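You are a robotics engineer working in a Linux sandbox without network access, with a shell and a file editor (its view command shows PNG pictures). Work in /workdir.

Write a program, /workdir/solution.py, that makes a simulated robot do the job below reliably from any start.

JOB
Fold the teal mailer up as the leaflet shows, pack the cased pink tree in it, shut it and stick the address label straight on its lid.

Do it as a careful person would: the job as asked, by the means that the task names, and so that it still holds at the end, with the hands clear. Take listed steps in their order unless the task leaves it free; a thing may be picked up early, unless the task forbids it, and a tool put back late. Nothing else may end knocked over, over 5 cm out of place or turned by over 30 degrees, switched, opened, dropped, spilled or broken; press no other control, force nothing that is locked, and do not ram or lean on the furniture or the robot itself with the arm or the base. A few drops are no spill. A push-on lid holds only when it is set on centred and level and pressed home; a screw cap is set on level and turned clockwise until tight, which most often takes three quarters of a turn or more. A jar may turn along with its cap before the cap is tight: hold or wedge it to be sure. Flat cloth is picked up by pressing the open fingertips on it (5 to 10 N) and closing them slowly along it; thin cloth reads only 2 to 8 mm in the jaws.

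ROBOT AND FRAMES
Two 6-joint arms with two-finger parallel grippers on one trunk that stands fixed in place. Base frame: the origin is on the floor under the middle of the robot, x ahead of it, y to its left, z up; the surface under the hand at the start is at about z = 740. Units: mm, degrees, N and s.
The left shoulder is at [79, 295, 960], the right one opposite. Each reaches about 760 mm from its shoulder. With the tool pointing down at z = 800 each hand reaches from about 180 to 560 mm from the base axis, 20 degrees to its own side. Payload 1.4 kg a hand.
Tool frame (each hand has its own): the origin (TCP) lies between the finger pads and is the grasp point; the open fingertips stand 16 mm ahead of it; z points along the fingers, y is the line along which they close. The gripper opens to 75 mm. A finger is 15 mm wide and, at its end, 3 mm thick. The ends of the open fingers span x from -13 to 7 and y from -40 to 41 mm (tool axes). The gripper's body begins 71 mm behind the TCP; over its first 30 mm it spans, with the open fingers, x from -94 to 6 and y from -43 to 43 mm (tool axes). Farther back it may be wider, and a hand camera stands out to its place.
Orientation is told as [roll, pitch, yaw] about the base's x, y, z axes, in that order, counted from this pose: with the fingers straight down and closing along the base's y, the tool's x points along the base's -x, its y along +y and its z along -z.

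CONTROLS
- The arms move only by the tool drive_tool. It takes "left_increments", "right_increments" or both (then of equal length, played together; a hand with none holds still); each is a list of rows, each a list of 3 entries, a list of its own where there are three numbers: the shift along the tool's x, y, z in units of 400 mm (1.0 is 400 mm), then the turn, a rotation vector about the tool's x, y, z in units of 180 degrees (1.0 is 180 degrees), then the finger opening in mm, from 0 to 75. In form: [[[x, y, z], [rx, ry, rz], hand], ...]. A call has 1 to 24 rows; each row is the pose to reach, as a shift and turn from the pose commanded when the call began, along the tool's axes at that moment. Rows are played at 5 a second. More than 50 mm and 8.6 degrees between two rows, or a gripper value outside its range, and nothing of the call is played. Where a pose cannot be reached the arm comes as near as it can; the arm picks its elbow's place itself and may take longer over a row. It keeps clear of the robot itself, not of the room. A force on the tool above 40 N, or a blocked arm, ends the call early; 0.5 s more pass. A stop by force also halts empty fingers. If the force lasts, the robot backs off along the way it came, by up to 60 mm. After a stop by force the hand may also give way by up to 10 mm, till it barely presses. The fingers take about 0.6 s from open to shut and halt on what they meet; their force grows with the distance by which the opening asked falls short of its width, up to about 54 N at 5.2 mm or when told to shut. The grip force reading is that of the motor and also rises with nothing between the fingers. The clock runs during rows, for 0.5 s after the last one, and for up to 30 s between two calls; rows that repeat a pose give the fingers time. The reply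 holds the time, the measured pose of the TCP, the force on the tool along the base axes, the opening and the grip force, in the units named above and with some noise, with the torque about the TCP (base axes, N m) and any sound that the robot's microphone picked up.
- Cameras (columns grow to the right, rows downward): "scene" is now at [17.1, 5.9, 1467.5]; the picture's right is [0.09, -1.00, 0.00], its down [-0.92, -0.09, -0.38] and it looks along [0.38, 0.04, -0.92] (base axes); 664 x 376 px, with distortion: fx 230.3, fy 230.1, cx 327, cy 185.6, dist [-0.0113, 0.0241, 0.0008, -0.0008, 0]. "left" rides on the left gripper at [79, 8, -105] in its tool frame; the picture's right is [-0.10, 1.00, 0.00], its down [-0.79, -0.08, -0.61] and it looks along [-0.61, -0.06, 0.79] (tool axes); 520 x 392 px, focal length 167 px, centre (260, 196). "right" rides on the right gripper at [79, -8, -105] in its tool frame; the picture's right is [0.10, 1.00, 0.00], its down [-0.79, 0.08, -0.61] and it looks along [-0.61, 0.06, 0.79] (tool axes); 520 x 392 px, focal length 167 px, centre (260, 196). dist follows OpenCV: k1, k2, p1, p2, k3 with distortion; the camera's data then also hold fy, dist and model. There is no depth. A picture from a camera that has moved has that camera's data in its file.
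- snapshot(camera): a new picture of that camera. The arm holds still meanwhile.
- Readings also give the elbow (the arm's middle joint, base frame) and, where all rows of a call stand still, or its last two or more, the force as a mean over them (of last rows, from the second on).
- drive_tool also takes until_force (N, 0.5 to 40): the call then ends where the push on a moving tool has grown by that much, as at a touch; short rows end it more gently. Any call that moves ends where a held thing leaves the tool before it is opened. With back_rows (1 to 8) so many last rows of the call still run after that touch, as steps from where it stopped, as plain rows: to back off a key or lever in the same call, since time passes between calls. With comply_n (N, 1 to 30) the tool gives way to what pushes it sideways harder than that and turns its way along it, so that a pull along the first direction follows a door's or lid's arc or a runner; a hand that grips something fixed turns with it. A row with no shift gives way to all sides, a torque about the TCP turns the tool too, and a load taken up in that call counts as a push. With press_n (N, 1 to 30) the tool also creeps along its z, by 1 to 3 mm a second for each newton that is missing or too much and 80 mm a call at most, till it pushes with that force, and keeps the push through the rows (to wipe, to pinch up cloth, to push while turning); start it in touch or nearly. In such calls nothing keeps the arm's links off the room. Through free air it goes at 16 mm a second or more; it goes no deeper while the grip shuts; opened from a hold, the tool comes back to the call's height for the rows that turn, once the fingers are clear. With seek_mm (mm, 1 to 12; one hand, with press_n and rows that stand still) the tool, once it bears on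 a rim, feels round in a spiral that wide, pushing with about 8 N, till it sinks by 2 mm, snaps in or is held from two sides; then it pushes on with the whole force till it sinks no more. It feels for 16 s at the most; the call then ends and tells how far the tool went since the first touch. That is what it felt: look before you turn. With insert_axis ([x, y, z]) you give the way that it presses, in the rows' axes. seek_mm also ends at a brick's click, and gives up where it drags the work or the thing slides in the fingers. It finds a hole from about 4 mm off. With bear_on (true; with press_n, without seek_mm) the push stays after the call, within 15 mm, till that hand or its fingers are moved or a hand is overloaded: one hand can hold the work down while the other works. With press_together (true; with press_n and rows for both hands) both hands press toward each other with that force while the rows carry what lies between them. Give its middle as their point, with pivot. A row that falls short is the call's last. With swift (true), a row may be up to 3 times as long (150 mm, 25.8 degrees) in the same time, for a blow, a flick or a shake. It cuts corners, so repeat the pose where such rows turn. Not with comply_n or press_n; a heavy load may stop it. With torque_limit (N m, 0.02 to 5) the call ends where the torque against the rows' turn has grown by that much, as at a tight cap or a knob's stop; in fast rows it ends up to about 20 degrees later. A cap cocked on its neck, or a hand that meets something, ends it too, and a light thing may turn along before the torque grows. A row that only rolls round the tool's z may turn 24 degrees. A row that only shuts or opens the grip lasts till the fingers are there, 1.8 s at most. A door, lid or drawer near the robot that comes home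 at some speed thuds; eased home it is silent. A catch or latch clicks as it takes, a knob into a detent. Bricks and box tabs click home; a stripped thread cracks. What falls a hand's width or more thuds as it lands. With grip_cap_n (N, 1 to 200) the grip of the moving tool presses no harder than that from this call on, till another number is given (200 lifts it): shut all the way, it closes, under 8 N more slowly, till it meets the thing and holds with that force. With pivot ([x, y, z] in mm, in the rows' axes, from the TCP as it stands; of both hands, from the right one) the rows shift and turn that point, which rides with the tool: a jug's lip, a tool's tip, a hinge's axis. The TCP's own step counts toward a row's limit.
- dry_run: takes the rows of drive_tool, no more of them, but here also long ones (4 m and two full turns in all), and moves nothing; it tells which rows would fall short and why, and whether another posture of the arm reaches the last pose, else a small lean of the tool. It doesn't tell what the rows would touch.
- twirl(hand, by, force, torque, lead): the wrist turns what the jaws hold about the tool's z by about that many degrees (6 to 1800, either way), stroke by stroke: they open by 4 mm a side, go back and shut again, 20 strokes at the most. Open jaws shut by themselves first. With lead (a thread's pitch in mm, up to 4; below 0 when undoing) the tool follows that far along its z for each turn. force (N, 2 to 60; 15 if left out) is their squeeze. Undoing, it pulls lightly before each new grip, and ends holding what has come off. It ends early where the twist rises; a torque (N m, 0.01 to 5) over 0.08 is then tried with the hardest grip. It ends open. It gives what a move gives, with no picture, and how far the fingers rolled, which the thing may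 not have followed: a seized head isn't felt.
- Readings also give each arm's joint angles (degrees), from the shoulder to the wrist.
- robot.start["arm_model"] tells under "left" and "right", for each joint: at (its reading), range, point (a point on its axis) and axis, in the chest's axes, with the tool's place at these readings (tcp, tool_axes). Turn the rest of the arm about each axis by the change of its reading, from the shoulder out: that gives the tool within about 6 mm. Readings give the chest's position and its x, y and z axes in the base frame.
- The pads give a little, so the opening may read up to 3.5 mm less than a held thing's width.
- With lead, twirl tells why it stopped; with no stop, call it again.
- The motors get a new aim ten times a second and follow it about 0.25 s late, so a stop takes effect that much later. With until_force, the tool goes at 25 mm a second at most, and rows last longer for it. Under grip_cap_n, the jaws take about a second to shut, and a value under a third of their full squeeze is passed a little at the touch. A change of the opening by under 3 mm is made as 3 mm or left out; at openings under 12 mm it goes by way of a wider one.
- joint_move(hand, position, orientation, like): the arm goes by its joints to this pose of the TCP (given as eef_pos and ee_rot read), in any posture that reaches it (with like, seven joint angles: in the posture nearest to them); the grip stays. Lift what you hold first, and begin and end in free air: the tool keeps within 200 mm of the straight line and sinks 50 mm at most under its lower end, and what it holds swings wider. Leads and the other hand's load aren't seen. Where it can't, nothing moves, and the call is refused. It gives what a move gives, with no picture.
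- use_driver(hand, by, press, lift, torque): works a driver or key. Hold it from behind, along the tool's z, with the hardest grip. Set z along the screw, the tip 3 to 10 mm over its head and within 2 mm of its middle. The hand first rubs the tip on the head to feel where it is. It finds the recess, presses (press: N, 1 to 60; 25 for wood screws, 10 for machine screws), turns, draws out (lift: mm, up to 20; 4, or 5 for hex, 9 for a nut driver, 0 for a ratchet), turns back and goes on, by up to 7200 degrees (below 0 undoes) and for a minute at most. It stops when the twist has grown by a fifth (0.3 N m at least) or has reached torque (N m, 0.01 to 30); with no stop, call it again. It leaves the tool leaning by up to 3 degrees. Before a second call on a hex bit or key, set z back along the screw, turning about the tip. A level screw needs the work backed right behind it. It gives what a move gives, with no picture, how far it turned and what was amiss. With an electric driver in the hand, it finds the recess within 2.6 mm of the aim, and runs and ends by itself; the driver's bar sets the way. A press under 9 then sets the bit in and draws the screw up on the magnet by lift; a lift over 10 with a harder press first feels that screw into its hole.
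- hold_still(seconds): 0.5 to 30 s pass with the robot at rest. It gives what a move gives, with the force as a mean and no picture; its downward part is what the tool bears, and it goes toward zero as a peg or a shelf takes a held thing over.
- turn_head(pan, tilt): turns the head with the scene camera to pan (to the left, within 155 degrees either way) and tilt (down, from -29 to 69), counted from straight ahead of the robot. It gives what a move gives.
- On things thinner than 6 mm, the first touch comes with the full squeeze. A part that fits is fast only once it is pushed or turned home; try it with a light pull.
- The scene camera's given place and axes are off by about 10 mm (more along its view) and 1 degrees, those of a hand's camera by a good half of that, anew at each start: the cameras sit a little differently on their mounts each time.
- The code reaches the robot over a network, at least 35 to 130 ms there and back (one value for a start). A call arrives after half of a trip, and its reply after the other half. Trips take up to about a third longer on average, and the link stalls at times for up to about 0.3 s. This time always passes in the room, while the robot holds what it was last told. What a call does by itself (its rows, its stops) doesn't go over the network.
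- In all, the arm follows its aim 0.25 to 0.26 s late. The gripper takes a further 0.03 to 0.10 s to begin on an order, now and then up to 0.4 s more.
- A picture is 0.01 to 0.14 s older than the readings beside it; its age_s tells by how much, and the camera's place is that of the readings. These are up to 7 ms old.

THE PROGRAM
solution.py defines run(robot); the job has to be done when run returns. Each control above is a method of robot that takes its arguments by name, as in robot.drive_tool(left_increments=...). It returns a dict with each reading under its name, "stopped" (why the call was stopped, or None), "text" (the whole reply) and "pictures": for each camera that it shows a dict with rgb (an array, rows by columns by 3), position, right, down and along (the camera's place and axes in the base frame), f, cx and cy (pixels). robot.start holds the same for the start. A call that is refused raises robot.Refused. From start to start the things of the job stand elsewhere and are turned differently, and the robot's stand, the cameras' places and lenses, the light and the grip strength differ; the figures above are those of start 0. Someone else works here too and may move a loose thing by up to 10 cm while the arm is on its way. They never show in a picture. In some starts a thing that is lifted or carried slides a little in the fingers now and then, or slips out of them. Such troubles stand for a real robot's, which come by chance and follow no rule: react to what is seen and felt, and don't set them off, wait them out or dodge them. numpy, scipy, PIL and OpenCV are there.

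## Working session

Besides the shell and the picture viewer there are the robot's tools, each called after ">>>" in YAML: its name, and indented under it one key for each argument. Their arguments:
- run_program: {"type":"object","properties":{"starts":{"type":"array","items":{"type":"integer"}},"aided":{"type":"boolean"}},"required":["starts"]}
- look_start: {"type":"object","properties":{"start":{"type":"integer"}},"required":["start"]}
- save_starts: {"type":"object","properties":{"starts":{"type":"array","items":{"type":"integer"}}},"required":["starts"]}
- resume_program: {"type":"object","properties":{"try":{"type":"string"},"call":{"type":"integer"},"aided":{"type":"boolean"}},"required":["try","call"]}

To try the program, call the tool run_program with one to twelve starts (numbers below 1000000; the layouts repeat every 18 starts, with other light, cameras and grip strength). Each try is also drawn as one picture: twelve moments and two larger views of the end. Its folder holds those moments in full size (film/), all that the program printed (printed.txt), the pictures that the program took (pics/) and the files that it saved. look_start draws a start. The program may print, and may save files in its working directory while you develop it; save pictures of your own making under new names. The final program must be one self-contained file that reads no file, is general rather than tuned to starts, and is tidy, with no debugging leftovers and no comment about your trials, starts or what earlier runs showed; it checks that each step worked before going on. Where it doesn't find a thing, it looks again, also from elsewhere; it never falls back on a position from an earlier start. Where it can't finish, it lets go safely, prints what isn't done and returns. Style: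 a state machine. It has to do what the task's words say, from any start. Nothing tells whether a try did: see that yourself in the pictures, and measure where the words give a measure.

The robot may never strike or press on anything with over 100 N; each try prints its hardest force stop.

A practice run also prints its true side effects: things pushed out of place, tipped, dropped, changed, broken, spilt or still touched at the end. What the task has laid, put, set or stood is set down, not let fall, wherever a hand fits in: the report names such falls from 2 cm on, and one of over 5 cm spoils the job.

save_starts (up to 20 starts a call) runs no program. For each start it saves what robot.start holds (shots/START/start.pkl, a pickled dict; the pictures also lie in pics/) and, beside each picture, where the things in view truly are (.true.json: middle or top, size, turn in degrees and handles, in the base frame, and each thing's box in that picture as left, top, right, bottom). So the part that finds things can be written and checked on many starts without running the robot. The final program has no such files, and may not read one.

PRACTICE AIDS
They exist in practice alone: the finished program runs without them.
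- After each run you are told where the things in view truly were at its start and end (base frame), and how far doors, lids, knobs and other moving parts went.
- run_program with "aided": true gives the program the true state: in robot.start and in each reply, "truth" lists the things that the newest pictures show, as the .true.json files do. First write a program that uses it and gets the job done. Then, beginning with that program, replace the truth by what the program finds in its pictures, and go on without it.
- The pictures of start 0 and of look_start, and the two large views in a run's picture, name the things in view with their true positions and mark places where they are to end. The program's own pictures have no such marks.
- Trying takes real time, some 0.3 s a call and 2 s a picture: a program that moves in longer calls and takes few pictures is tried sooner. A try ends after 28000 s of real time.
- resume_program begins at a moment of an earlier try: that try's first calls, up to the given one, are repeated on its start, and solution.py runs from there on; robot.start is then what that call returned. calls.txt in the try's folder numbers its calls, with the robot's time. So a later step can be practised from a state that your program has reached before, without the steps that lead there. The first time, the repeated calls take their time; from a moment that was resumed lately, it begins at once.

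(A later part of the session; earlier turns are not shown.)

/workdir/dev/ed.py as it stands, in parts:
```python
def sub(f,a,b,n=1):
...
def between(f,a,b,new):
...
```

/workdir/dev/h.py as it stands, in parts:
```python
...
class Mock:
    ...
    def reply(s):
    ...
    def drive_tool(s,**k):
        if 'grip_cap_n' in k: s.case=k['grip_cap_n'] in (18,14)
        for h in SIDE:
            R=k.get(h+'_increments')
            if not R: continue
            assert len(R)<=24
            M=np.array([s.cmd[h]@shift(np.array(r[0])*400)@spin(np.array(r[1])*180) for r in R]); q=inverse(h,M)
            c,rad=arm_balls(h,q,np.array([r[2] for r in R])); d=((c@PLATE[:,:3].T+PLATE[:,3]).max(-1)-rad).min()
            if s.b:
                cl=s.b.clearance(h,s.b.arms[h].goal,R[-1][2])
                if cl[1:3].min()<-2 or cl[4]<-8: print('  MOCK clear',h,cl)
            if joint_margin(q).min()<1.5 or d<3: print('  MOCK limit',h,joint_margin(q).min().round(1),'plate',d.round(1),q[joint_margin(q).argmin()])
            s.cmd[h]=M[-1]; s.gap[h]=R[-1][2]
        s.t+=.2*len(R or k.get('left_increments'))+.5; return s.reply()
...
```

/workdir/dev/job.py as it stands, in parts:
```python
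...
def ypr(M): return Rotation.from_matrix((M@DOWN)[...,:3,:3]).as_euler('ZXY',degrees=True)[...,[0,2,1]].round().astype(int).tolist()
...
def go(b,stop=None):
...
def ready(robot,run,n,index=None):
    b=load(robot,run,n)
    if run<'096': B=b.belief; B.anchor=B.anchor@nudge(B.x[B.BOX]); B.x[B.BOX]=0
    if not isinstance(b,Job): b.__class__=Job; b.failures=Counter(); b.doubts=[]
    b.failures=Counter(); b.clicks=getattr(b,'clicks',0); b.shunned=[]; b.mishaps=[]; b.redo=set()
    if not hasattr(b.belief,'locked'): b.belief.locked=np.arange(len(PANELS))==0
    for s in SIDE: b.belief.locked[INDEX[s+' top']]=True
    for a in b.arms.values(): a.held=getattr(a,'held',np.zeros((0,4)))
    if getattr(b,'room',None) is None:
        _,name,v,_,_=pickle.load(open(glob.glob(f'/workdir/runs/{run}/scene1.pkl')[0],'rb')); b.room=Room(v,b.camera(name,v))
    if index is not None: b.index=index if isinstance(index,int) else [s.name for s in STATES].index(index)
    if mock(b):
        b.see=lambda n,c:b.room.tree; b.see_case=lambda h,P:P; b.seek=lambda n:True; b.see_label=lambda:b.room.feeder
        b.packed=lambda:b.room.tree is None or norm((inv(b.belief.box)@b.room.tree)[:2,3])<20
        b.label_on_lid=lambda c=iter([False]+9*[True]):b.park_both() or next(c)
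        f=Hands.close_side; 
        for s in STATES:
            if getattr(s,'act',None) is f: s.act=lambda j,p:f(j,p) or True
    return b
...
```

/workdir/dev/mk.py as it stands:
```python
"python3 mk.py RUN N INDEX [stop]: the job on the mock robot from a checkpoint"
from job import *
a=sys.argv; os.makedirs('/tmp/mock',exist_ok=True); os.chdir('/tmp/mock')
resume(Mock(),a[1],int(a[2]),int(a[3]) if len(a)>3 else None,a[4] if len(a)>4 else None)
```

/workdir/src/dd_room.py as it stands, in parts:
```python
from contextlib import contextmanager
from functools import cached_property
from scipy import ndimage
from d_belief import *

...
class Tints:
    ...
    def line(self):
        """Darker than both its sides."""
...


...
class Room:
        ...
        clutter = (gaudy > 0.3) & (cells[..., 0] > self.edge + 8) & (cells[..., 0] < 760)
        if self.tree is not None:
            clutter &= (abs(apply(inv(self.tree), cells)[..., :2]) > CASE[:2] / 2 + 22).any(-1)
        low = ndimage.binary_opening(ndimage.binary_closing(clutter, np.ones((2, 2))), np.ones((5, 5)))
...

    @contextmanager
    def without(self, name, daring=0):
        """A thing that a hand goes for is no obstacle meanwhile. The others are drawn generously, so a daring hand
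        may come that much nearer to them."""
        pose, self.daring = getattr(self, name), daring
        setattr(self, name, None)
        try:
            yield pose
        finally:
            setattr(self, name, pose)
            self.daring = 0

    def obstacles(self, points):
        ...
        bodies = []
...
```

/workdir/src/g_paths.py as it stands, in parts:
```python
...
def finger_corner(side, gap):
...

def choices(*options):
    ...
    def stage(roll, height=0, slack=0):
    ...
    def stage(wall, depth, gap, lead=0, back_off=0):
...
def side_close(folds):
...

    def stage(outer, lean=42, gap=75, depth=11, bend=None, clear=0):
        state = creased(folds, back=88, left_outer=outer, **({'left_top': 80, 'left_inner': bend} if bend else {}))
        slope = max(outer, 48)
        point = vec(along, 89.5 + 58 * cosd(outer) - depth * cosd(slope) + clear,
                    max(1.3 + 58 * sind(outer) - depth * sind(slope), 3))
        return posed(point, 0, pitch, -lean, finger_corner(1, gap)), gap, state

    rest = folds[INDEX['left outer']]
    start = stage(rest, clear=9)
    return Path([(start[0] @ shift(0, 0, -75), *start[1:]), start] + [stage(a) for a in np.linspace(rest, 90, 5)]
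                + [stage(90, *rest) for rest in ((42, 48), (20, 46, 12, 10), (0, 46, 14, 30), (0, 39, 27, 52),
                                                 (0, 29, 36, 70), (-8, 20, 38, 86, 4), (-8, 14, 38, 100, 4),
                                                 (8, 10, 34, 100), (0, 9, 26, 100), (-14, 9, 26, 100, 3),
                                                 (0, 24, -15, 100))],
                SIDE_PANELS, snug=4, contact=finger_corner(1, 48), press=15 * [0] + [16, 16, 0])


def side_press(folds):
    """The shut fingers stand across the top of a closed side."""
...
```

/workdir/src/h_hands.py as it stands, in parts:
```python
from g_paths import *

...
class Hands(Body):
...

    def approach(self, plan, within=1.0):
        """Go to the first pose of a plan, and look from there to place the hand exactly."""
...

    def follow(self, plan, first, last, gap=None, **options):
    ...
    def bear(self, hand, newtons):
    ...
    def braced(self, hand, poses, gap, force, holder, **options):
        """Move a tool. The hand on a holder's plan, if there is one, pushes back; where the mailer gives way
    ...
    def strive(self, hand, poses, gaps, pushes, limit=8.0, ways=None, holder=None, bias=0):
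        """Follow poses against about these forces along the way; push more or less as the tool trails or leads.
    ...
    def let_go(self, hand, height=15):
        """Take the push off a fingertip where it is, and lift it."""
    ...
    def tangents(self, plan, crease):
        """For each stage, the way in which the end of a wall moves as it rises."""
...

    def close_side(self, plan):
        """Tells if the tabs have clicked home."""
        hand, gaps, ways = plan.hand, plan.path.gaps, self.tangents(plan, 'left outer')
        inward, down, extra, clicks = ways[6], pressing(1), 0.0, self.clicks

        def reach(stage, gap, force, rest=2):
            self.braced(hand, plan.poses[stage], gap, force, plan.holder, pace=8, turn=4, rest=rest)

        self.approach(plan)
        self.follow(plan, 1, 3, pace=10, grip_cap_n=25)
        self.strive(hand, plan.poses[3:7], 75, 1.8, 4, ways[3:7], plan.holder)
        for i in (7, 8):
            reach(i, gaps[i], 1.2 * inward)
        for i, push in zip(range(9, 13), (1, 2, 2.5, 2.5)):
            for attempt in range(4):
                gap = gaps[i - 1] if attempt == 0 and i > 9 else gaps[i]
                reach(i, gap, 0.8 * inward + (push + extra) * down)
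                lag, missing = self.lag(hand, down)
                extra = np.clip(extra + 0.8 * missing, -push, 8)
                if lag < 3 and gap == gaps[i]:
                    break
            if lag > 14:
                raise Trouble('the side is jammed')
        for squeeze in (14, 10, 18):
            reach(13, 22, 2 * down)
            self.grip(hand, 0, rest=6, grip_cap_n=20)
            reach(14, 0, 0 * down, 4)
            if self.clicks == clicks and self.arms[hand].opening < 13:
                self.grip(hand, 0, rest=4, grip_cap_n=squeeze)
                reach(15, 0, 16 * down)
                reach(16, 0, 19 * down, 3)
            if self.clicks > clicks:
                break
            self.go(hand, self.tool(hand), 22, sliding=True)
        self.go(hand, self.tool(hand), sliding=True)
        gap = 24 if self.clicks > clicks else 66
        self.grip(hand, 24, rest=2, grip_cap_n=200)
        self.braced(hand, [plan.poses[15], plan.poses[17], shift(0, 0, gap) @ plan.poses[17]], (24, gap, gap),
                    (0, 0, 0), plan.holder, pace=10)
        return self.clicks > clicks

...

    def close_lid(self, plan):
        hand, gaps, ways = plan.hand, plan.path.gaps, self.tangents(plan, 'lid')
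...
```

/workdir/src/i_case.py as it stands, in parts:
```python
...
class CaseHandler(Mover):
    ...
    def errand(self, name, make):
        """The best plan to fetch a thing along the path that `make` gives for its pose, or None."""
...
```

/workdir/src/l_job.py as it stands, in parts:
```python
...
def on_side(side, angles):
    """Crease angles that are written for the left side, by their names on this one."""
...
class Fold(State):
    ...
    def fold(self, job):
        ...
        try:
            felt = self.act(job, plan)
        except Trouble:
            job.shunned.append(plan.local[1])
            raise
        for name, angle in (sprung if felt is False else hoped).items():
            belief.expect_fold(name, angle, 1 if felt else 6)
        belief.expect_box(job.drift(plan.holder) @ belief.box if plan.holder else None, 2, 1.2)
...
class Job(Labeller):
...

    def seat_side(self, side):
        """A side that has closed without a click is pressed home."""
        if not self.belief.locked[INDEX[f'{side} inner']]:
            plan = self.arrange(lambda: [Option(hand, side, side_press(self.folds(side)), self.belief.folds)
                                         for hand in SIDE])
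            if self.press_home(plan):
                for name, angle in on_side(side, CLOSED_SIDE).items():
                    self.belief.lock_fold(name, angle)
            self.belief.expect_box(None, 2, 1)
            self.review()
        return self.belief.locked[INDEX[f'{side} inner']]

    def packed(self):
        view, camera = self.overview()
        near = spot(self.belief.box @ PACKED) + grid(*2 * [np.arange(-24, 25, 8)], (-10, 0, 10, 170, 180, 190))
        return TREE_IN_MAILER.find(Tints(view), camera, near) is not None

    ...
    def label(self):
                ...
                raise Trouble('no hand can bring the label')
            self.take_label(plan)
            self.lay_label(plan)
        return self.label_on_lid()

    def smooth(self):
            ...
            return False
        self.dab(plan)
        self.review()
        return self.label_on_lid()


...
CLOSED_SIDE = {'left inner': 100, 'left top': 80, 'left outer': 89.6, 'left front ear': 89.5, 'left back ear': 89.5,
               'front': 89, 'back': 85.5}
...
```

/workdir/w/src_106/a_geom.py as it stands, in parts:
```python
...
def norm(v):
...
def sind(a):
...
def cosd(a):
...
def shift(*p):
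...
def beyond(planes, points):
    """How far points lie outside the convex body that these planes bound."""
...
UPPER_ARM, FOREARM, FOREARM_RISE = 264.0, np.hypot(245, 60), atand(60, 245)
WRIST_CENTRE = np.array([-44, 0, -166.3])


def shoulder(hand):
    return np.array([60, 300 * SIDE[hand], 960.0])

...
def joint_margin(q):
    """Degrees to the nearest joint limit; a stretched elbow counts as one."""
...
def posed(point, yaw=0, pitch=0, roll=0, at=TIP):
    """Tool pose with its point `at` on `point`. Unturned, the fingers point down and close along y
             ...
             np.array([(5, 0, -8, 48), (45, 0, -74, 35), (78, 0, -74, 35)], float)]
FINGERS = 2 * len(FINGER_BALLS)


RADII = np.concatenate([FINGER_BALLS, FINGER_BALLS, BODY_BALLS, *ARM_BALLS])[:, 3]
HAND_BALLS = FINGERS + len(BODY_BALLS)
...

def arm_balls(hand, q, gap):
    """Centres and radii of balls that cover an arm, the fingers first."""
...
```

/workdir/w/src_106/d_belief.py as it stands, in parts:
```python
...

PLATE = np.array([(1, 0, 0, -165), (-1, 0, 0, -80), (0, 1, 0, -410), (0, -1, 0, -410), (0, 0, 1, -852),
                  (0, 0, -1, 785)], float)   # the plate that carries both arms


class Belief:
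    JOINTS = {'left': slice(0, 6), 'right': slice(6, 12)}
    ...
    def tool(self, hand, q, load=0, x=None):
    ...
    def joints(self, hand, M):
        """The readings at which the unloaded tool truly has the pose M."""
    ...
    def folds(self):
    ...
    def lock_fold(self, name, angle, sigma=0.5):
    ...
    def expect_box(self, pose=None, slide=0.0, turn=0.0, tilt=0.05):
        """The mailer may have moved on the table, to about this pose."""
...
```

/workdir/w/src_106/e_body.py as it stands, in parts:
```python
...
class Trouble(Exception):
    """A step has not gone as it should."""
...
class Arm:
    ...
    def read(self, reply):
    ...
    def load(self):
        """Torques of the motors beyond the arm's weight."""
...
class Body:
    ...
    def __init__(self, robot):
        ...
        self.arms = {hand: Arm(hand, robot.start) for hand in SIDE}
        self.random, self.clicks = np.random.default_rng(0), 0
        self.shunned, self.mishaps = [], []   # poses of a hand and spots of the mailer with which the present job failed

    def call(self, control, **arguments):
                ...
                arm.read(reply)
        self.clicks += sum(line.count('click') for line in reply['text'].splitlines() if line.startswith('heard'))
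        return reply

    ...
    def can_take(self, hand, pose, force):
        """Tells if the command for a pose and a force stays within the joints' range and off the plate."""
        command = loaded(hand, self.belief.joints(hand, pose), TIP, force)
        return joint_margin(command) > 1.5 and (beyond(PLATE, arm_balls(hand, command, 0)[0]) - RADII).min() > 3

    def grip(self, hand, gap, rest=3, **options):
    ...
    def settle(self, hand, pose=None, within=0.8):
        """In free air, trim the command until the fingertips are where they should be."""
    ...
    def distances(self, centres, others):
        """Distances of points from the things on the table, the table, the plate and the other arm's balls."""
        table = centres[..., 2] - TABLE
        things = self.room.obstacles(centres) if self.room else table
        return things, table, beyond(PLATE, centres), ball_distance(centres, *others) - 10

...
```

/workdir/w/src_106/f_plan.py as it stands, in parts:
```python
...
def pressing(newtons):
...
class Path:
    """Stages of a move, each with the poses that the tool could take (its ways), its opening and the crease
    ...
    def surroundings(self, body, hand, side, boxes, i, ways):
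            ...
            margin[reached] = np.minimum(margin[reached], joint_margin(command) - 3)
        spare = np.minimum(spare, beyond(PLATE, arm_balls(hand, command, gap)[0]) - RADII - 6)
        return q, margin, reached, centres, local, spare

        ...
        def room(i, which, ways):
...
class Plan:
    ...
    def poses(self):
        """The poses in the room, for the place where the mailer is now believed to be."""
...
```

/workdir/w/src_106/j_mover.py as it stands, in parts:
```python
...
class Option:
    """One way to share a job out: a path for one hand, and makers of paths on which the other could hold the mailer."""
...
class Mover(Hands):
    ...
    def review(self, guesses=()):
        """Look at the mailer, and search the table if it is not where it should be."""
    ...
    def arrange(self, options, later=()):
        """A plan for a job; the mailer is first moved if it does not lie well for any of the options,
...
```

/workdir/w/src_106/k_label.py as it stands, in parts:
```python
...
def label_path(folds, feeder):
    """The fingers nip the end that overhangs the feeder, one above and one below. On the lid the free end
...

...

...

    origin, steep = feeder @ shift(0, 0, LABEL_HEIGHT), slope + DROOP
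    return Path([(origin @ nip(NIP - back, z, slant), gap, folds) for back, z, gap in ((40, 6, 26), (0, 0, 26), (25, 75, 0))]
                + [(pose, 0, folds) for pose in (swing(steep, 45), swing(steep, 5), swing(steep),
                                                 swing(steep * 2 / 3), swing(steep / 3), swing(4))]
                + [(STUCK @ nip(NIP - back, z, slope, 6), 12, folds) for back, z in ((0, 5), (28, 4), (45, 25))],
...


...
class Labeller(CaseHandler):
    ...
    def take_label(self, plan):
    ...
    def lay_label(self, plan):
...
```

```bash
cd /workdir/dev; export OMP_NUM_THREADS=1 OPENBLAS_NUM_THREADS=1; cp -r ../src ../w/src_107; cat ed.py; cat > /tmp/e.py <<'E'
from ed import *
# side entry
sub('g_paths','''        point = vec(along, 89.5 + 58 * cosd(outer) - depth * cosd(slope) + clear,
                    max(1.3 + 58 * sind(outer) - depth * sind(slope), 3))
        return posed(point, 0, pitch, -lean, finger_corner(1, gap)), gap, state

    rest = folds[INDEX['left outer']]
    start = stage(rest, clear=9)
    return Path([(start[0] @ shift(0, 0, -75), *start[1:]), start] + [stage(a) for a in np.linspace(rest, 90, 5)]
                + [stage(90, *rest) for rest in ((42, 48), (20, 46, 12, 10), (0, 46, 14, 30), (0, 39, 27, 52),
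''','''        point = vec(along, 89.5 + 58 * cosd(outer) - depth * cosd(slope) + clear * sind(slope),
                    1.3 + 58 * sind(outer) - depth * sind(slope) - clear * cosd(slope))
        point[:, 2] = np.maximum(point[:, 2], 4)
        return posed(point, 0, pitch, -lean, finger_corner(1, gap)), gap, state

    rest = folds[INDEX['left outer']]
    return Path([stage(rest, depth=depth, clear=clear) for depth, clear in ((-58, 6.5), (-9, 6.5), (-7, 13), (14, 12))]
                + [stage(a) for a in np.linspace(rest, 90, 5)]
                + [stage(90, *rest) for rest in ((42, 48), (20, 46, 15, 10), (0, 46, 16, 30), (0, 39, 27, 52),
''')
sub('g_paths','def stage(outer, lean=42, gap=75, depth=11,','def stage(outer, lean=42, gap=75, depth=15,')
sub('g_paths','press=15 * [0] + [16, 16, 0]','press=17 * [0] + [16, 16, 0]')
between('h_hands','    def close_side(self, plan):','    def close_lid(self, plan):','''    def close_side(self, plan):
        """Tells if the tabs have clicked home."""
        hand, gaps, ways = plan.hand, plan.path.gaps, self.tangents(plan, 'left outer')
        inward, down, extra = ways[8], pressing(1), 0.0

        def reach(stage, gap, force, rest=2):
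            self.braced(hand, plan.poses[stage], gap, force, plan.holder, pace=8, turn=4, rest=rest)

        self.approach(plan, 3)
        self.follow(plan, 1, 2, pace=10, rest=1, grip_cap_n=25)
        self.settle(hand, within=2)
        for i in (2, 3):
            self.follow(plan, i, i + 1, pace=8, rest=2)
        self.strive(hand, plan.poses[4:9], 75, (0, 1.2, 1.8, 1.8, 1.8), 4, ways[4:9], plan.holder)
        for i, push in zip(range(8, 15), (0, 0, 0, 1, 2, 2.5, 2.5)):
            for attempt in range(4):
                gap = gaps[i - 1] if attempt == 0 and i > 11 else gaps[i]
                reach(i, gap, (0.8 if push else 1.2) * inward + (push + extra) * down)
                lag, missing = self.lag(hand, down)
                extra = np.clip(extra + 0.8 * missing, -push, 8)
                if lag < 3 + 2 * (i < 11) and gap == gaps[i]:
                    break
            if lag > 14:
                raise Trouble('the side is jammed')
        for squeeze in (14, 10, 18):
            reach(15, 22, 2 * down)
            self.grip(hand, 0, rest=6, grip_cap_n=20)
            reach(16, 0, 0 * down, 4)
            if not self.clicked and self.arms[hand].opening < 13:
                self.grip(hand, 0, rest=4, grip_cap_n=squeeze)
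                reach(17, 0, 16 * down)
                reach(18, 0, 19 * down, 3)
            if self.clicked:
                break
            self.go(hand, self.tool(hand), 22, sliding=True)
        self.go(hand, self.tool(hand), sliding=True)
        gap = 24 if self.clicked else 66
        self.grip(hand, 24, rest=2, grip_cap_n=200)
        self.braced(hand, [plan.poses[17], plan.poses[19], shift(0, 0, gap) @ plan.poses[19]], (24, gap, gap),
                    (0, 0, 0), plan.holder, pace=10)
        return self.clicked

    def press_home(self, plan):
        """Press ever harder on a side whose tabs stand in their slots, until they click."""
        self.approach(plan)
        self.follow(plan, 1, 2, pace=8, rest=1)
        for share in (0.3, 0.6, 0.8, 1):
            if not self.clicked:
                self.bear(plan.hand, share * plan.path.press)
        self.let_go(plan.hand)

''')
sub('e_body',"self.random, self.clicks = np.random.default_rng(0), 0","self.random, self.clicked = np.random.default_rng(0), False")
sub('e_body',"self.clicks += sum(line.count('click') for line in reply['text'].splitlines() if line.startswith('heard'))",
 "self.clicked |= any(line.startswith('heard') and 'click' in line for line in reply['text'].splitlines())")
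between('l_job','    def seat_side(self, side):','    def packed(self):','''    def seat_side(self, side):
        """A side that has closed without a click is pressed home."""
        if not self.clicked:
            plan = self.arrange(lambda: [Option(hand, side, side_press(self.folds(side)), self.belief.folds)
                                         for hand in SIDE])
            with self.trying(plan):
                self.press_home(plan)
            self.belief.expect_box(None, 2, 1)
            self.review()
        seated, self.clicked = self.clicked, False
        if seated:
            for name, angle in on_side(side, CLOSED_SIDE).items():
                self.belief.lock_fold(name, angle)
        return seated

''')
sub('l_job','''        try:
            felt = self.act(job, plan)
        except Trouble:
            job.shunned.append(plan.local[1])
            raise
''','''        with job.trying(plan):
            felt = self.act(job, plan)
''')
sub('l_job','''            self.take_label(plan)
            self.lay_label(plan)
''','''            with self.trying(plan):
                self.take_label(plan)
                self.lay_label(plan)
''')
sub('l_job','''        self.dab(plan)
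''','''        with self.trying(plan):
            self.dab(plan)
''')
sub('h_hands','''    def approach(self, plan, within=1.0):''','''    @contextmanager
    def trying(self, plan):
        """A way of turning the hand that runs into trouble is shunned afterwards."""
        try:
            yield
        except Trouble:
            self.shunned.append(plan.local[1])
            raise

    def approach(self, plan, within=1.0):''')
sub('h_hands','from g_paths import *','from contextlib import contextmanager\nfrom g_paths import *')
# the robot's own body
sub('d_belief','''PLATE = np.array([(1, 0, 0, -165), (-1, 0, 0, -80), (0, 1, 0, -410), (0, -1, 0, -410), (0, 0, 1, -852),
                  (0, 0, -1, 785)], float)   # the plate that carries both arms


''','''
''')
sub('d_belief','-\n\n\nclass','-\n\nclass')
sub('a_geom','''def arm_balls(hand, q, gap):''','''def off_trunk(centres):
    """How far an arm's balls are from the plate, and those of its hand also from the shoulders."""
    distance, hand = beyond(PLATE, centres), centres[..., :HAND_BALLS, :]
    posts = np.maximum(norm(abs(hand[..., :2]) - shoulder('left')[:2]) - 62, hand[..., 2] - 1030)
    distance[..., :HAND_BALLS] = np.minimum(distance[..., :HAND_BALLS], posts)
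    return distance


def arm_balls(hand, q, gap):''')
sub('a_geom','''WRIST_CENTRE = np.array([-44, 0, -166.3])
''','''WRIST_CENTRE = np.array([-44, 0, -166.3])
PLATE = np.array([(1, 0, 0, -165), (-1, 0, 0, -80), (0, 1, 0, -410), (0, -1, 0, -410), (0, 0, 1, -852),
                  (0, 0, -1, 785)], float)   # the plate that carries both arms
BERTH = 14   # mm from its trunk within which the robot takes no command
''')
sub('a_geom','''FINGERS = 2 * len(FINGER_BALLS)


RADII''','''FINGERS = 2 * len(FINGER_BALLS)
RADII''')
sub('e_body',"(beyond(PLATE, arm_balls(hand, command, 0)[0]) - RADII).min() > 3","(off_trunk(arm_balls(hand, command, 0)[0]) - RADII).min() > BERTH - 4")
sub('e_body',"within the joints' range and off the plate","within the joints' range and off the trunk")
sub('e_body',"the table, the plate and the other","the table, the trunk and the other")
sub('e_body',"return things, table, beyond(PLATE, centres), ball","return things, table, off_trunk(centres) - BERTH / 2, ball")
sub('f_plan',"beyond(PLATE, arm_balls(hand, command, gap)[0]) - RADII - 6)","off_trunk(arm_balls(hand, command, gap)[0]) - RADII - BERTH)")
sub('k_label',"((40, 6, 26), (0, 0, 26), (25, 75, 0))","((35, 6, 26), (0, 0, 26), (20, 75, 0))")
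E
python3 /tmp/e.py || PYTHONPATH=. python3 /tmp/e.py; grep -n "clicks" ../src/*.py job.py h.py; grep -n "PLATE" ../src/*.py; sed -n 1,12p ../src/d_belief.py; cat ../src/dd_room.py
```

```text
def sub(f,a,b,n=1):
    p=f'/workdir/src/{f}.py'; s=open(p).read()
    assert s.count(a)>=1,(f,a)
    if n==1: assert s.count(a)==1,(f,a,s.count(a))
    open(p,'w').write(s.replace(a,b))
def between(f,a,b,new):
    p=f'/workdir/src/{f}.py'; s=open(p).read(); i=s.index(a); j=s.index(b,i) if b else len(s)
    open(p,'w').write(s[:i]+new+s[j:])
job.py:90:    b.failures=Counter(); b.clicks=getattr(b,'clicks',0); b.shunned=[]; b.mishaps=[]; b.redo=set()
../src/a_geom.py:128:PLATE = np.array([(1, 0, 0, -165), (-1, 0, 0, -80), (0, 1, 0, -410), (0, -1, 0, -410), (0, 0, 1, -852),
../src/a_geom.py:228:    distance, hand = beyond(PLATE, centres), centres[..., :HAND_BALLS, :]
../src/f_plan.py:126:                           beyond(PLATE, centres) - ROOM_NEEDED) - RADII
../src/j_mover.py:47:        return np.minimum(beyond(PLATE, points), body.room.obstacles(points)).min(-1, initial=99) - 5
../src/j_mover.py:82:        things = [np.minimum(self.room.obstacles(part), beyond(PLATE, part)).min(-1) for part in parts]
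from c_sight import *

# ---------------------------------------------------------------------------
# What is believed about the arms, the cameras and the mailer: one Kalman filter
# ---------------------------------------------------------------------------

class Belief:
    JOINTS = {'left': slice(0, 6), 'right': slice(6, 12)}
    SEAT = {'left': slice(12, 18), 'right': slice(18, 24)}
    STAND, SCENE, BOX, FOLDS = slice(24, 30), slice(30, 36), slice(36, 42), slice(42, 42 + len(PANELS))

    def __init__(self):
from contextlib import contextmanager
from functools import cached_property
from scipy import ndimage
from d_belief import *

# ---------------------------------------------------------------------------
# The other things on the table
# ---------------------------------------------------------------------------

CASE = np.array([100.0, 52.0, 41.0])
LABEL, LABEL_HEIGHT = np.array([86.0, 56.0]), 75.0


def outline(half_x, half_y, z, count=8):
    t = np.linspace(-0.9, 0.9, count)
    return np.vstack([grid(t * half_x, (-half_y, half_y), [z]), grid((-half_x, half_x), t * half_y, [z])])


class Tints:
    """Maps of how much each pixel of a picture has of a quality."""

    def __init__(self, view):
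        self.view = view
        self.red, self.green, self.blue = np.moveaxis(view.rgb / np.maximum(view.light, 25)[..., None], 2, 0)

    @cached_property
    def pink(self):
        return np.clip(np.minimum(4 * (self.red - self.green), 8 * (self.blue - self.green) + 0.8), 0, 1)

    @cached_property
    def brown(self):
        return np.clip(np.minimum(3 * (self.red - self.blue) - 0.3, 8 * (self.green - self.blue)), 0, 1)

    @cached_property
    def teal(self):
        return np.clip(4 * (np.minimum(self.green, self.blue) - self.red) - 0.4, 0, 1)

    @cached_property
    def gaudy(self):
        """Coloured, but neither teal nor green."""
        return np.clip(5 * (np.maximum(self.red, self.blue - 0.2) - np.minimum(self.green, self.blue)) - 0.8, 0, 1)

    @cached_property
    def bright(self):
        """The logarithm of the brightness; teal does not count as dark."""
        return np.log(self.view.light + 1.5 * np.maximum(self.view.teal - 8, 0) + 10)

    @cached_property
    def dark(self):
        return np.clip(2.2 - 4 * self.view.rgb.max(2) / np.percentile(self.view.light, 65), 0, 1)

    @cached_property
    def line(self):
        """Darker than both its sides."""
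        around = cv2.morphologyEx(self.view.light, cv2.MORPH_CLOSE, np.ones((7, 7), np.uint8))
        return np.clip(2 * (1 - self.view.light / np.maximum(around, 20)), 0, 1)


class Pattern:
    """How a thing looks: parts of (tint, weight, points in its frame), and the score that makes it sure."""

    def __init__(self, enough, *parts):
        self.enough, self.parts = enough, parts

    def score(self, tints, camera, poses):
        total = 0
        for tint, weight, points in self.parts:
            pixels = tints.view.project(camera, carry(poses, points))
            values = ndimage.map_coordinates(getattr(tints, tint), pixels.T[::-1], order=1, mode='nearest')
            total = total + weight * values.mean(0) - (~tints.view.shows(pixels, 0)).mean(-1) * 0.3
        return total

    def find(self, tints, camera, spots, step=(8, 8, 10)):
        """The best pose on the table near any of the spots (x, y, yaw), or None."""
        if not len(spots):
            return None
        scores = np.concatenate([self.score(tints, camera, on_table(*part.T))
                                 for part in np.array_split(spots, 1 + len(spots) // 5000)])
        best = spots[np.argsort(scores)[-36:]]
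        around = grid(*3 * [(0, -1, 1)]) * step
        for scale in np.repeat((0.5, 0.25, 0.12, 0.05), 3):
            tries = best[:, None] + scale * around
            scores = self.score(tints, camera, on_table(*tries.reshape(-1, 3).T)).reshape(len(best), -1)
            best = tries[np.arange(len(best)), scores.argmax(1)]
        return on_table(*best[scores.max(1).argmax()]) if scores.max() > self.enough else None


def label_edges(reach):
    return [('bright', 0.5, outline(*(LABEL / 2 - reach), LABEL_HEIGHT)),
            ('bright', -0.5, outline(*(LABEL / 2 + reach), LABEL_HEIGHT))]


TREE = Pattern(1.0, ('pink', 0.8, grid((14, 24, 34), (-10, 0, 10), [24])),
               ('brown', 0.8, grid((-37, -31), (-10, 0, 10), [22])), ('line', 1.2, outline(48.5, 24.5, 3, 12)),
               ('gaudy', -1.5, outline(62, 40, 20)), ('gaudy', -0.7, grid((-15, -5), (-14, 14), [22])))
TREE_NEARBY = Pattern(0.9, *TREE.parts[:2], ('gaudy', -1.5, outline(56, 32, 0)),
                      *[('dark', 1.2, outline(49.5, 25.5, z, 12)) for z in (2, 6)],
                      *[('dark', -0.87, outline(*size, 12)) for size in ((52, 28, -2), (46, 22, 11), (54, 30, 10))])
FEEDER = Pattern(0.6, *label_edges(4), ('bright', 0.5, grid((-30, 0, 30), (-15, 15), [LABEL_HEIGHT])),
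                 ('bright', -0.25, grid((58, 88), (-45, 0, 45), [LABEL_HEIGHT])),
                 ('bright', -0.25, grid((0, 30), (-45, 45), [LABEL_HEIGHT])),
                 ('teal', -1, outline(55, 40, LABEL_HEIGHT)))
LABEL_ON_FEEDER = Pattern(0.4, *label_edges(1.2), *label_edges(3))
TREE_IN_MAILER = Pattern(0.5, *TREE.parts[:2])
LABEL_ON_LID = Pattern(0.8, ('teal', -1, outline(*(LABEL / 2 - 3), WALL)), ('teal', 1, outline(*(LABEL / 2 + 3), WALL)))
LEAFLET = Pattern(0.6, ('bright', 1, grid([5], np.linspace(-200, 200, 21), [3])),
                  ('bright', -1, grid([-6], np.linspace(-200, 200, 21), [0])),
                  ('teal', 0.4, grid((30, 40), (90, 105, 120), [45])),
                  ('teal', 0.4, grid((25, 45), (-65, -85, -140), [45])),
                  ('teal', -2, grid((-5, 5), np.linspace(-200, 200, 21), [3])),
                  ('teal', -1, grid((30, 40), (-190, -20, 20, 190), [45])))


def block(pose, low, high):
    """The planes that bound a box."""
    return np.c_[np.vstack([np.eye(3), -np.eye(3)]), np.r_[-np.array(high), low]] @ inv(pose)


def find_tree(view, camera):
    tints, cells = Tints(view), grid(np.arange(150, 800, 7.0), np.arange(-450, 560, 7.0), [TABLE + 24])
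    pixels = view.project(camera, cells)
    seen = view.shows(pixels) & (apply(inv(camera), cells)[:, 2] > 20)
    crowns = cells[seen & (sample(cv2.blur(tints.pink, (5, 5)), pixels[None])[0] > 0.3), None]
    yaws = np.arange(0, 360, 10)
    return TREE.find(tints, camera, vec(crowns[..., 0] - 24 * cosd(yaws), crowns[..., 1] - 24 * sind(yaws),
                                        yaws).reshape(-1, 3))


def find_feeder(view, camera):
    return FEEDER.find(Tints(view), camera, grid(np.arange(220, 760, 10.0), np.arange(-520, 520, 10.0),
                                                 np.arange(-60, 61, 15)))


def find_leaflet(view, camera):
    return LEAFLET.find(Tints(view), camera, grid(np.arange(520, 860, 6.0), np.arange(-240, 241, 20.0),
                                                  np.arange(-30, 31, 2)), (6, 20, 2))


FINDERS = {'tree': find_tree, 'feeder': find_feeder, 'leaflet': find_leaflet}


class Room:
    """What stands on the table, from a picture of the scene. Things that were not found are None."""

    CELL, daring = 4.0, 0
    AXES = np.arange(0, 900, CELL), np.arange(-800, 800, CELL)

    def __init__(self, view, camera):
        tints = Tints(view)
        self.tree, self.feeder, self.leaflet = (find(view, camera) for find in FINDERS.values())
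        xs, ys = self.AXES
        cells = grid(xs, ys, [TABLE]).reshape(len(xs), len(ys), 3)
        brown, teal, gaudy = (top_view(view, camera, image, cells)[0] for image in (tints.brown, tints.teal, tints.gaudy))
        middle = (abs(cells[..., 1]) < 300) & (teal < 0.3)
        floor = ((brown > 0.3) & middle).sum(1) > 0.6 * middle.sum(1)
        self.edge = max([185.0, *xs[floor & (xs < 450)]])
        clutter = (gaudy > 0.3) & (cells[..., 0] > self.edge + 8) & (cells[..., 0] < 760)
        if self.tree is not None:
            clutter &= (abs(apply(inv(self.tree), cells)[..., :2]) > CASE[:2] / 2 + 22).any(-1)
        low = ndimage.binary_opening(ndimage.binary_closing(clutter, np.ones((2, 2))), np.ones((5, 5)))
        tall = ndimage.binary_opening(clutter & (brown > 0.3), np.ones((16, 12)))
        self.clutter = [(self.CELL * ndimage.distance_transform_edt(~mask) - 4, TABLE + height)
                        for mask, height in ((low, 68), (tall, 220)) if mask.any()]

    @contextmanager
    def without(self, name, daring=0):
        """A thing that a hand goes for is no obstacle meanwhile. The others are drawn generously, so a daring hand
        may come that much nearer to them."""
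        pose, self.daring = getattr(self, name), daring
        setattr(self, name, None)
        try:
            yield pose
        finally:
            setattr(self, name, pose)
            self.daring = 0

    def obstacles(self, points):
        """Distance of points from the things on the table."""
        bodies = []
        if self.feeder is not None:
            bodies += [block(self.feeder, (-22, -60, 0), (102, 60, 77)), block(self.feeder, (-45, -30, 68), (0, 30, 77))]
        if self.leaflet is not None:
            bodies.append(block(self.leaflet @ spin(0, 33, 0), (-3, -230, -99), (300, 230, 420)))
        if self.tree is not None:
            bodies.append(block(self.tree, (-52, -28, 0), (52, 28, 42)))
        result = np.full(points.shape[:-1], 999.0)
        for planes in bodies:
            result = np.minimum(result, beyond(planes, points))
        i, j = ((points[..., k] - axis[0]).clip(0, np.ptp(axis)) / self.CELL + 0.5 for k, axis in enumerate(self.AXES))
        for field, top in self.clutter:
            beside = field[i.astype(int), j.astype(int)].clip(0)
            result = np.minimum(result, np.sqrt(beside ** 2 + (points[..., 2] - top).clip(0) ** 2))
        return result + self.daringTraceback (most recent call last):
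  File "/tmp/e.py", line 1, in <module>
    from ed import *
ModuleNotFoundError: No module named 'ed'
```

```bash
cd /workdir/dev; export OMP_NUM_THREADS=1 OPENBLAS_NUM_THREADS=1; cat > /tmp/e.py <<'E'
from ed import *
sub('d_belief','-\n\nclass','-\n\n\nclass')
sub('h_hands','from contextlib import contextmanager\n','')
s=open('job.py').read()
s=s.replace("b.clicks=getattr(b,'clicks',0)","b.clicked=getattr(b,'clicked',False)").replace("s.act=lambda j,p:f(j,p) or True","s.act=lambda j,p:f(j,p) or setattr(j,'clicked',True) or True")
open('job.py','w').write(s)
s=open('h.py').read()
s=s.replace("d=((c@PLATE[:,:3].T+PLATE[:,3]).max(-1)-rad).min()","d=(off_trunk(c)-rad).min()").replace("or d<3:","or d<8:")
open('h.py','w').write(s)
E
PYTHONPATH=. python3 /tmp/e.py; cat mall.sh ms.py; python3 mk.py 107_start25 1071 2>&1 | cut -c1-200;  python3 mk.py 107_start21 625 17 'pack the tree' 2>&1 | cut -c1-200
```

```text
#!/bin/bash
export OMP_NUM_THREADS=1 OPENBLAS_NUM_THREADS=1
# the job on the mock robot for the calibrated layouts
cd /workdir/dev
for L in "$@"; do R=104_start$L; [ -d ../runs/$R ] || R=049_start$L
 nice -n 19 python3 mk.py $R $(ls ../runs/$R/ck*.pkl | grep -o 'ck[0-9]*' | tr -d ck | sort -n | tail -1) 2 > ../w/m$L.txt 2>&1; done
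"compact summary of mock outputs"
import sys,re
for L in sys.argv[1:]:
    out=[]; last=None
    for l in open(f'/workdir/w/m{L}.txt'):
        l=re.sub(r'\s+',' ',l.strip())
        m=re.match(r'\d+-\d+ \[(\d+)\] .*?: (\w+)',l)
        if m:
            if m[2]!='True': out.append(f'[{m[1]}]{m[2][0]}')
            elif out and out[-1].startswith('>'): out[-1]+=f'[{m[1]}]'
        elif l.startswith('spot'): out.append('>'+l[5:].split(']')[0].replace('.','').replace('[ ','[')+']')
        elif l.startswith(('use','advance','case to','MOCK clear')): pass
        elif l!=last and l: out.append(l[:70]); last=l
    print('L'+L,' '.join(out))
1071-1071 [25] lay the label on the lid: TROUBLE | front ?/90 back ?/91 lid ?/91 tuck ?/89 Lfear ?/90 Lbear ?/90 Louter ?/89 Ltop ?/80 Linner ?/100 Lwing ?/89 Rfear ?/90 Rbear ?/90 Router ?/89 Rtop ?/
lay the label on the lid: no hand can bring the label
1074-1095 [26] press the label down: True |  | est 425 41 -39 0s 148M
The mailer is folded, packed, shut and labelled.
  use rr 2 [[0, -40, 42], [0, -40, 0]] hold front 26 6 at [354. 215.  19.] 0s
625-686 [17] close the right side: True | front ?/89 back ?/86 lid ?/-4 Lfear ?/89 Lbear ?/89 Louter ?/90 Ltop ?/80 Linner ?/100 Lwing ?/6 Rfear ?/90 Rbear ?/90 Router ?/90 Rtop ?/80 Rinner ?/100 | es
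halt 686
```

```bash
cd /workdir/dev; export OMP_NUM_THREADS=1 OPENBLAS_NUM_THREADS=1; cat > t73.py <<'E'
from job import *
m=Mock(); b=ready(m,'107_start25',1071)
box=b.belief.box
opts=np.array(choices((1, -1), (-30, -15, 0, 15, 30), (25, 33, 41, 50, 58), (28, 36, 45))).T
with b.room.without('feeder') as pose:
    path=label_path(b.belief.folds,inv(box)@pose)
    for hand in SIDE:
        rows=[]
        for w in np.flatnonzero(opts[:,3]==28):
            out=[]
            for i in range(3):
                q=b.belief.joints(hand,box@path.poses[i,w]); c,r=arm_balls(hand,q,path.gaps[i])
                out+=[joint_margin(q),(off_trunk(c)-r).min()]
            rows.append((min(min(out[::2])-4,min(out[1::2])-14),opts[w,:3],np.round(out),q.round(),path.slack[0,w].round()))
        for r in sorted(rows,key=lambda r:-r[0])[:9]: print(hand,*r)
E
python3 t73.py; python3 - <<'E'
import json,glob
for L in range(18):
    for f in glob.glob(f'/workdir/shots/{L}/pics/*scene*.true.json')[:1]:
        d=json.load(open(f)); d=d if isinstance(d,list) else d.get('things',d)
        print(L,[(t['centre'][:2],t['yaw']) for t in d if t['name']=='address label'],end='; ')
E
```

```text
left -26.93124462002001 [ -1. -30.  58.] [  2. -13.   2.  17. -10.  20.] [ 81.  73.   5.  54. 116. -19.] 17.0
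left -36.60445644387542 [ 1. 30. 41.] [-33. -21. -29.   0. -31.  -7.] [ 81.  46.  81.   7. 129. 149.] -8.0
left -41.93436744983134 [ 1. 30. 50.] [-38. -11. -34.   9. -36.   9.] [ 80.  45.  78.  14. 121. 154.] -8.0
left -43.573891185181424 [ -1. -15.  25.] [-39.  51. -30.  37. -40.  68.] [ 88.  81. -38.  56. 153. -20.] 25.0
left -45.64564833949398 [ 1. 30. 33.] [-26. -32. -23.  -9. -25. -19.] [ 83.  47.  84.  -2. 136. 143.] -8.0
left -45.69853761604557 [ 1. 30. 58.] [-42.  -4. -38.  17. -40.  25.] [ 78.  45.  75.  20. 114. 158.] -8.0
left -46.00399979157684 [ -1. -30.  50.] [  5. -32.   6.   1.  -7.  -5.] [ 83.  74.  11.  50. 123. -23.] 17.0
left -46.491227456163784 [ 1. 15. 25.] [-42. -31. -36. -12. -39. -22.] [ 87.  61.  55.  33. 153. 157.] 7.0
left -49.447340862350934 [ -1. -15.  33.] [-41.  60. -34.  47. -45.  70.] [ 87.  78. -43.  62. 145. -16.] 25.0
right -1.387848287325653 [-1. 30. 58.] [25. 13. 29. 44. 34. 37.] [-40.  -2. 141.  49.  48.  29.] -8.0
right -3.486930402310236 [-1.  0. 58.] [ 5. 11.  9. 32. 20. 40.] [-23. -38. 155.  38.  75.  60.] 14.0
right -4.99729204277412 [-1. 15. 58.] [14.  9. 17. 38. 26. 43.] [-35. -21. 149.  41.  59.  44.] 3.0
right -6.043646212771719 [  1. -15.  58.] [ 4.  8.  7. 18. 10. 24.] [  -8.  -43.  156.   44.   68. -108.] 38.0
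right -6.2112810309172914 [ 1.  0. 58.] [ 2.  8.  6. 22. 17. 24.] [ 15. -45. 158.  39.  94. -87.] 24.0
right -7.595897458523609 [ 1. 30. 58.] [15.  6. 19. 23. 25. 37.] [ 42. -14. 150.  41. 132. -52.] -8.0
right -8.228026136612002 [ -1. -15.  58.] [ 2.  6.  5. 23. 18. 22.] [ -3. -46. 157.  39. 100.  78.] 25.0
right -9.990957871686561 [-1. 30. 50.] [22.  4. 25. 33. 30. 20.] [-43.  -3. 145.  44.  42.  24.] -8.0
right -12.135919675993222 [ -1. -30.  58.] [ 4.  2.  8. 27. 18. 27.] [ 20. -40. 156.  44. 126. 100.] 17.0
0 [([546.0, -200.0], -76.0)]; 1 [([351.0, -277.0], -95.0)]; 2 [([575.0, -251.0], -101.0)]; 3 [([443.0, -250.0], -97.0)]; 4 [([396.0, -253.0], -78.0)]; 5 [([573.0, -325.0], -76.0)]; 6 [([593.0, -402.0], -106.0)]; 7 [([310.0, -298.0], -86.0)]; 8 [([566.0, -280.0], -73.0)]; 9 [([460.0, -307.0], -102.0)]; 10 [([425.0, -353.0], -96.0)]; 11 [([625.0, -283.0], -104.0)]; 12 [([383.0, -198.0], -103.0)]; 13 [([397.0, -340.0], -90.0)]; 14 [([602.0, -275.0], -126.0)]; 15 [([389.0, -267.0], -94.0)]; 16 [([489.0, -280.0], -86.0)]; 17 [([480.0, -263.0], -91.0)]; 
```

```bash
cd /workdir/dev; export OMP_NUM_THREADS=1 OPENBLAS_NUM_THREADS=1; cat > /tmp/e.py <<'E'
from ed import *
sub('k_label','''    return Path([(origin @ nip(NIP - back, z, slant), gap, folds) for back, z, gap in ((35, 6, 26), (0, 0, 26), (20, 75, 0))]
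''','''    return Path([(origin @ nip(NIP - back, z, slant), gap, folds)
                 for back, z, gap in ((48 - 0.4 * slant, 6, 26), (0, 0, 26), (20, 75, 0))]
''')
E
PYTHONPATH=. python3 /tmp/e.py; cat > /tmp/t.py <<'E'
from job import *
m=Mock(); b=ready(m,'107_start25',1071)
for dx in (0,-6,-12,-18):
    F=b.room.feeder; b.room.feeder=shift(dx,0,0)@F; p=b.errand('feeder',label_path); b.room.feeder=F
    print(dx,p and (p.hand,p.slack,ypr(p.poses[:1])))
E
PYTHONPATH=. python3 /tmp/t.py; (./mall.sh 7 1 12 & ./mall.sh 15 3 16; wait); python3 ms.py 7 1 12 15 3 16
```

```text
L7 >[380 40 20][3][4] [5]F >[460 20 -20][10][11][12][13][14] >[360 200 20][16][17] >[340 -60 20] [19]T pack the tree: no hand can move the case [19]T >[340 60 20][19][20][21][22] >[380 60 30][23][24][25][26] The mailer is folded, packed, shut and labelled.
L1 >[400 0 30][4] [5]F >[440 40 -20][11][12][13][14] >[360 160 20][16][17] [19]T pack the tree: there is no place where the hands can do it [19]T >[340 0 20][19][20][21][22][24][25][26] The mailer is folded, packed, shut and labelled.
L12 >[380 40 40][4] [5]F MOCK limit left 4.7 plate 7.2 [ 56.1 1.4 170.3 -45.3 111. -27.7] MOCK limit left 4.7 plate 6.9 [ 56.1 1.4 170.3 -45.2 110.8 -27.6] MOCK limit left 4.6 plate 6.6 [ 56.1 1.4 170.4 -45.2 110.6 -27.6] MOCK limit left 4.6 plate 6.4 [ 56.2 1.5 170.4 -45.1 110.5 -27.5] >[440 80 -10][10][11][12][13][14] >[400 220 40] MOCK limit right 1.3 plate 71.0 [19.6 68.1 28.4 61.7 29.9 4.2] >[340 160 20][20][21][22] >[380 140 30][23][24] MOCK limit left 1.0 plate 42.1 [ 66.5 17.7 118.2 56.7 177. 17.2] The mailer is folded, packed, shut and labelled.
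L15 >[300 80 -20][3] >[320 20 40][4] >[360 -20 50] [5]F >[320 100 30][5][6][7] >[340 140 -10][8][9][10][11] >[460 40 -10][12][13][14] >[360 220 20][16][17] >[340 -100 20][19][20][21][22] >[400 -60 20][23][24][25][26] The mailer is folded, packed, shut and labelled.
L3 >[360 140 10][3][4] [5]F >[440 -20 50][8][9][10] >[440 140 -20][11][12] >[480 40 20][13][14] >[360 200 20][16][17] >[340 0 20][19][20][21][22][24][25][26] The mailer is folded, packed, shut and labelled.
L16 >[320 0 0][3][4] >[380 120 -50] [5]F >[320 20 -10][9][10] >[400 60 -20][11][12][13] >[460 80 -10][14] >[360 200 20][16][17] >[340 -20 20][19][20][21][22] >[380 0 20][23][24][25][26] The mailer is folded, packed, shut and labelled.Traceback (most recent call last):
  File "/tmp/t.py", line 1, in <module>
    from job import *
  File "/workdir/dev/job.py", line 2, in <module>
    from h import *
  File "/workdir/dev/h.py", line 3, in <module>
    from e_body import *
  File "/workdir/src/e_body.py", line 7, in <module>
    from dd_room import *
  File "/workdir/src/dd_room.py", line 4, in <module>
    from d_belief import *
  File "/workdir/src/d_belief.py", line 1, in <module>
    from c_sight import *
  File "/workdir/src/c_sight.py", line 3, in <module>
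    from b_mailer import *
  File "/workdir/src/b_mailer.py", line 1, in <module>
    import cv2
ModuleNotFoundError: No module named 'cv2'
```

```bash
cd /workdir/dev; export OMP_NUM_THREADS=1 OPENBLAS_NUM_THREADS=1; cp /tmp/t.py t74.py; python3 t74.py; grep -h -A1 'case to\|\[19\]' ../w/m1.txt ../w/m7.txt | cut -c1-150; grep -h 'case to' ../w/m{12,15,3,16}.txt; cat t59.py t69.py; grep -h 'case to' ../runs/10[67]_*/printed.txt
```

```text
0 ('right', np.float64(0.2768377067422989), [[98, -15, -32]])
-6 None
-12 None
-18 None
  case to [658. 385.  15.] None
43-61 [2] make room: True |  | est 471 20 -50 2s 217M
--
624-624 [19] pack the tree: TROUBLE |  | est 359 160 20 3s 444M
pack the tree: there is no place where the hands can do it
627-627 [19] pack the tree: TROUBLE |  | est 359 160 20 3s 444M
pack the tree: there is no place where the hands can do it
--
  case to [463. 280.  90.] None
  spot [340.   0.  20.] 10s
--
  case to [340.   0. 110.] None
630-685 [19] pack the tree: True |  | est 340 0 20 15s 444M
  use ll 3 [[-75, -40, -40], [-75, -40, -30]] hold lid 34 3 at [340.   0.  20.] 3s
--
  case to [620. 400. 165.] None
36-55 [2] make room: True |  | est 449 150 -100 2s 226M
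--
636-652 [19] pack the tree: TROUBLE |  | est 340 -60 20 12s 446M
pack the tree: no hand can move the case
--
655-655 [19] pack the tree: TROUBLE |  | est 340 -60 20 1s 446M
pack the tree: no hand can move the case
--
  case to [455. 280.  75.] None
  spot [340.  60.  20.] 8s
--
  case to [340.  60. 110.] None
658-712 [19] pack the tree: True |  | est 340 60 20 13s 446M
  use ll 3 [[-75, -40, -40], [-75, -40, -30]] hold lid 34 4 at [340.  60.  20.] 2s
  case to [575. 415. 150.] None
  case to [399. 220. 130.] None
  case to [650. 415.  30.] None
  case to [ 340. -100.  110.] None
  case to [620. 415.  45.] None
  case to [340.   0. 110.] None
  case to [590. 415. 150.] None
  case to [340. -20. 110.] None
from job import *
import sys
def staged(L,n,index,box=(400,20,0)):
  b=ready(Mock(),f'049_start{L}',n,2); b.clear_table()
  f=b.belief.folds
  for s in STATES[:index]:
    if isinstance(s,Fold): f=creased(f,**s.outcome())
  for p,a in zip(PANELS,f): b.belief.expect_fold(p.name,a,1) if a else 0
  b.belief.expect_box(on_table(*box),1,1); b.index=index
  return b
if __name__=='__main__':
 for L,n in {0:42,3:40,12:38,15:36}.items():
  b=staged(L,n,18); o=STATES[18].options(b.belief.folds)[0]
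  free,cost,_=b.routes(); sp=np.flatnonzero((free>8)&(cost<5e3)&(abs(SPOTS[:,2])<=60))
  W=o.path.leeway(b,'right','right',BOXES[sp]); H=o.holds[0].leeway(b,'left','left',BOXES[sp])
  k=(W>1)&(H>1); print(L,spot(b.room.feeder),len(sp),'worker',(W>1).sum(),'holder',(H>1).sum(),'both',k.sum(),'ways',(o.path.slack[0]>=0).sum(),o.path.slack.max())
  for i in sp[k][np.argsort(-np.minimum(W,H)[k])][:40:4]:
    p=Plan(b,'right','right',o.path,BOXES[i],NOBODY); c=b.cast([o],BOXES[i],-30); print('   ',SPOTS[i],W[sp==i],H[sp==i],round(p.slack,1),c and round(c.holder.slack,1))
from job import *
for L in range(18):
    R=f'104_start{L}' if os.path.isdir(f'../runs/104_start{L}') else f'049_start{L}'
    n=max(int(f.split('ck')[-1][:-4]) for f in glob.glob(f'../runs/{R}/ck*.pkl'))
    b=ready(Mock(),R,n,2); t0=spot(b.room.tree); t=time.time(); b.clear_table(); print(L,t0,spot(b.room.tree),b.remoteness(b.room.tree).round(),'leaflet',spot(b.room.leaflet),round(time.time()-t))
  case to [658. 385.  15.] [662.0, 384.0, 760.0]
  case to [343.   4. 120.] [351.0, 8.0, 763.0]
  case to [665. 310.   0.] [665.0, 315.0, 760.0]
  case to [341. -19. 120.] [347.0, -11.0, 763.0]
  case to [620. 475.  45.] [629.0, 471.0, 760.0]
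  case to [601. 235. 135.] [596.0, 235.0, 760.0]
  case to [ 382. -120.  120.] [383.0, -112.0, 763.0]
  case to [620. 415.  75.] [616.0, 414.0, 760.0]
  case to [620. 400. 165.] [624.0, 379.0, 760.0]
  case to [340. -56. 111.] [331.0, -64.0, 763.0]
  case to [620. 415.   0.] [605.0, 418.0, 760.0]
  case to [342. -97. 111.] [337.0, -94.0, 763.0]
  case to [620. 385. 150.] [623.0, 377.0, 760.0]
```

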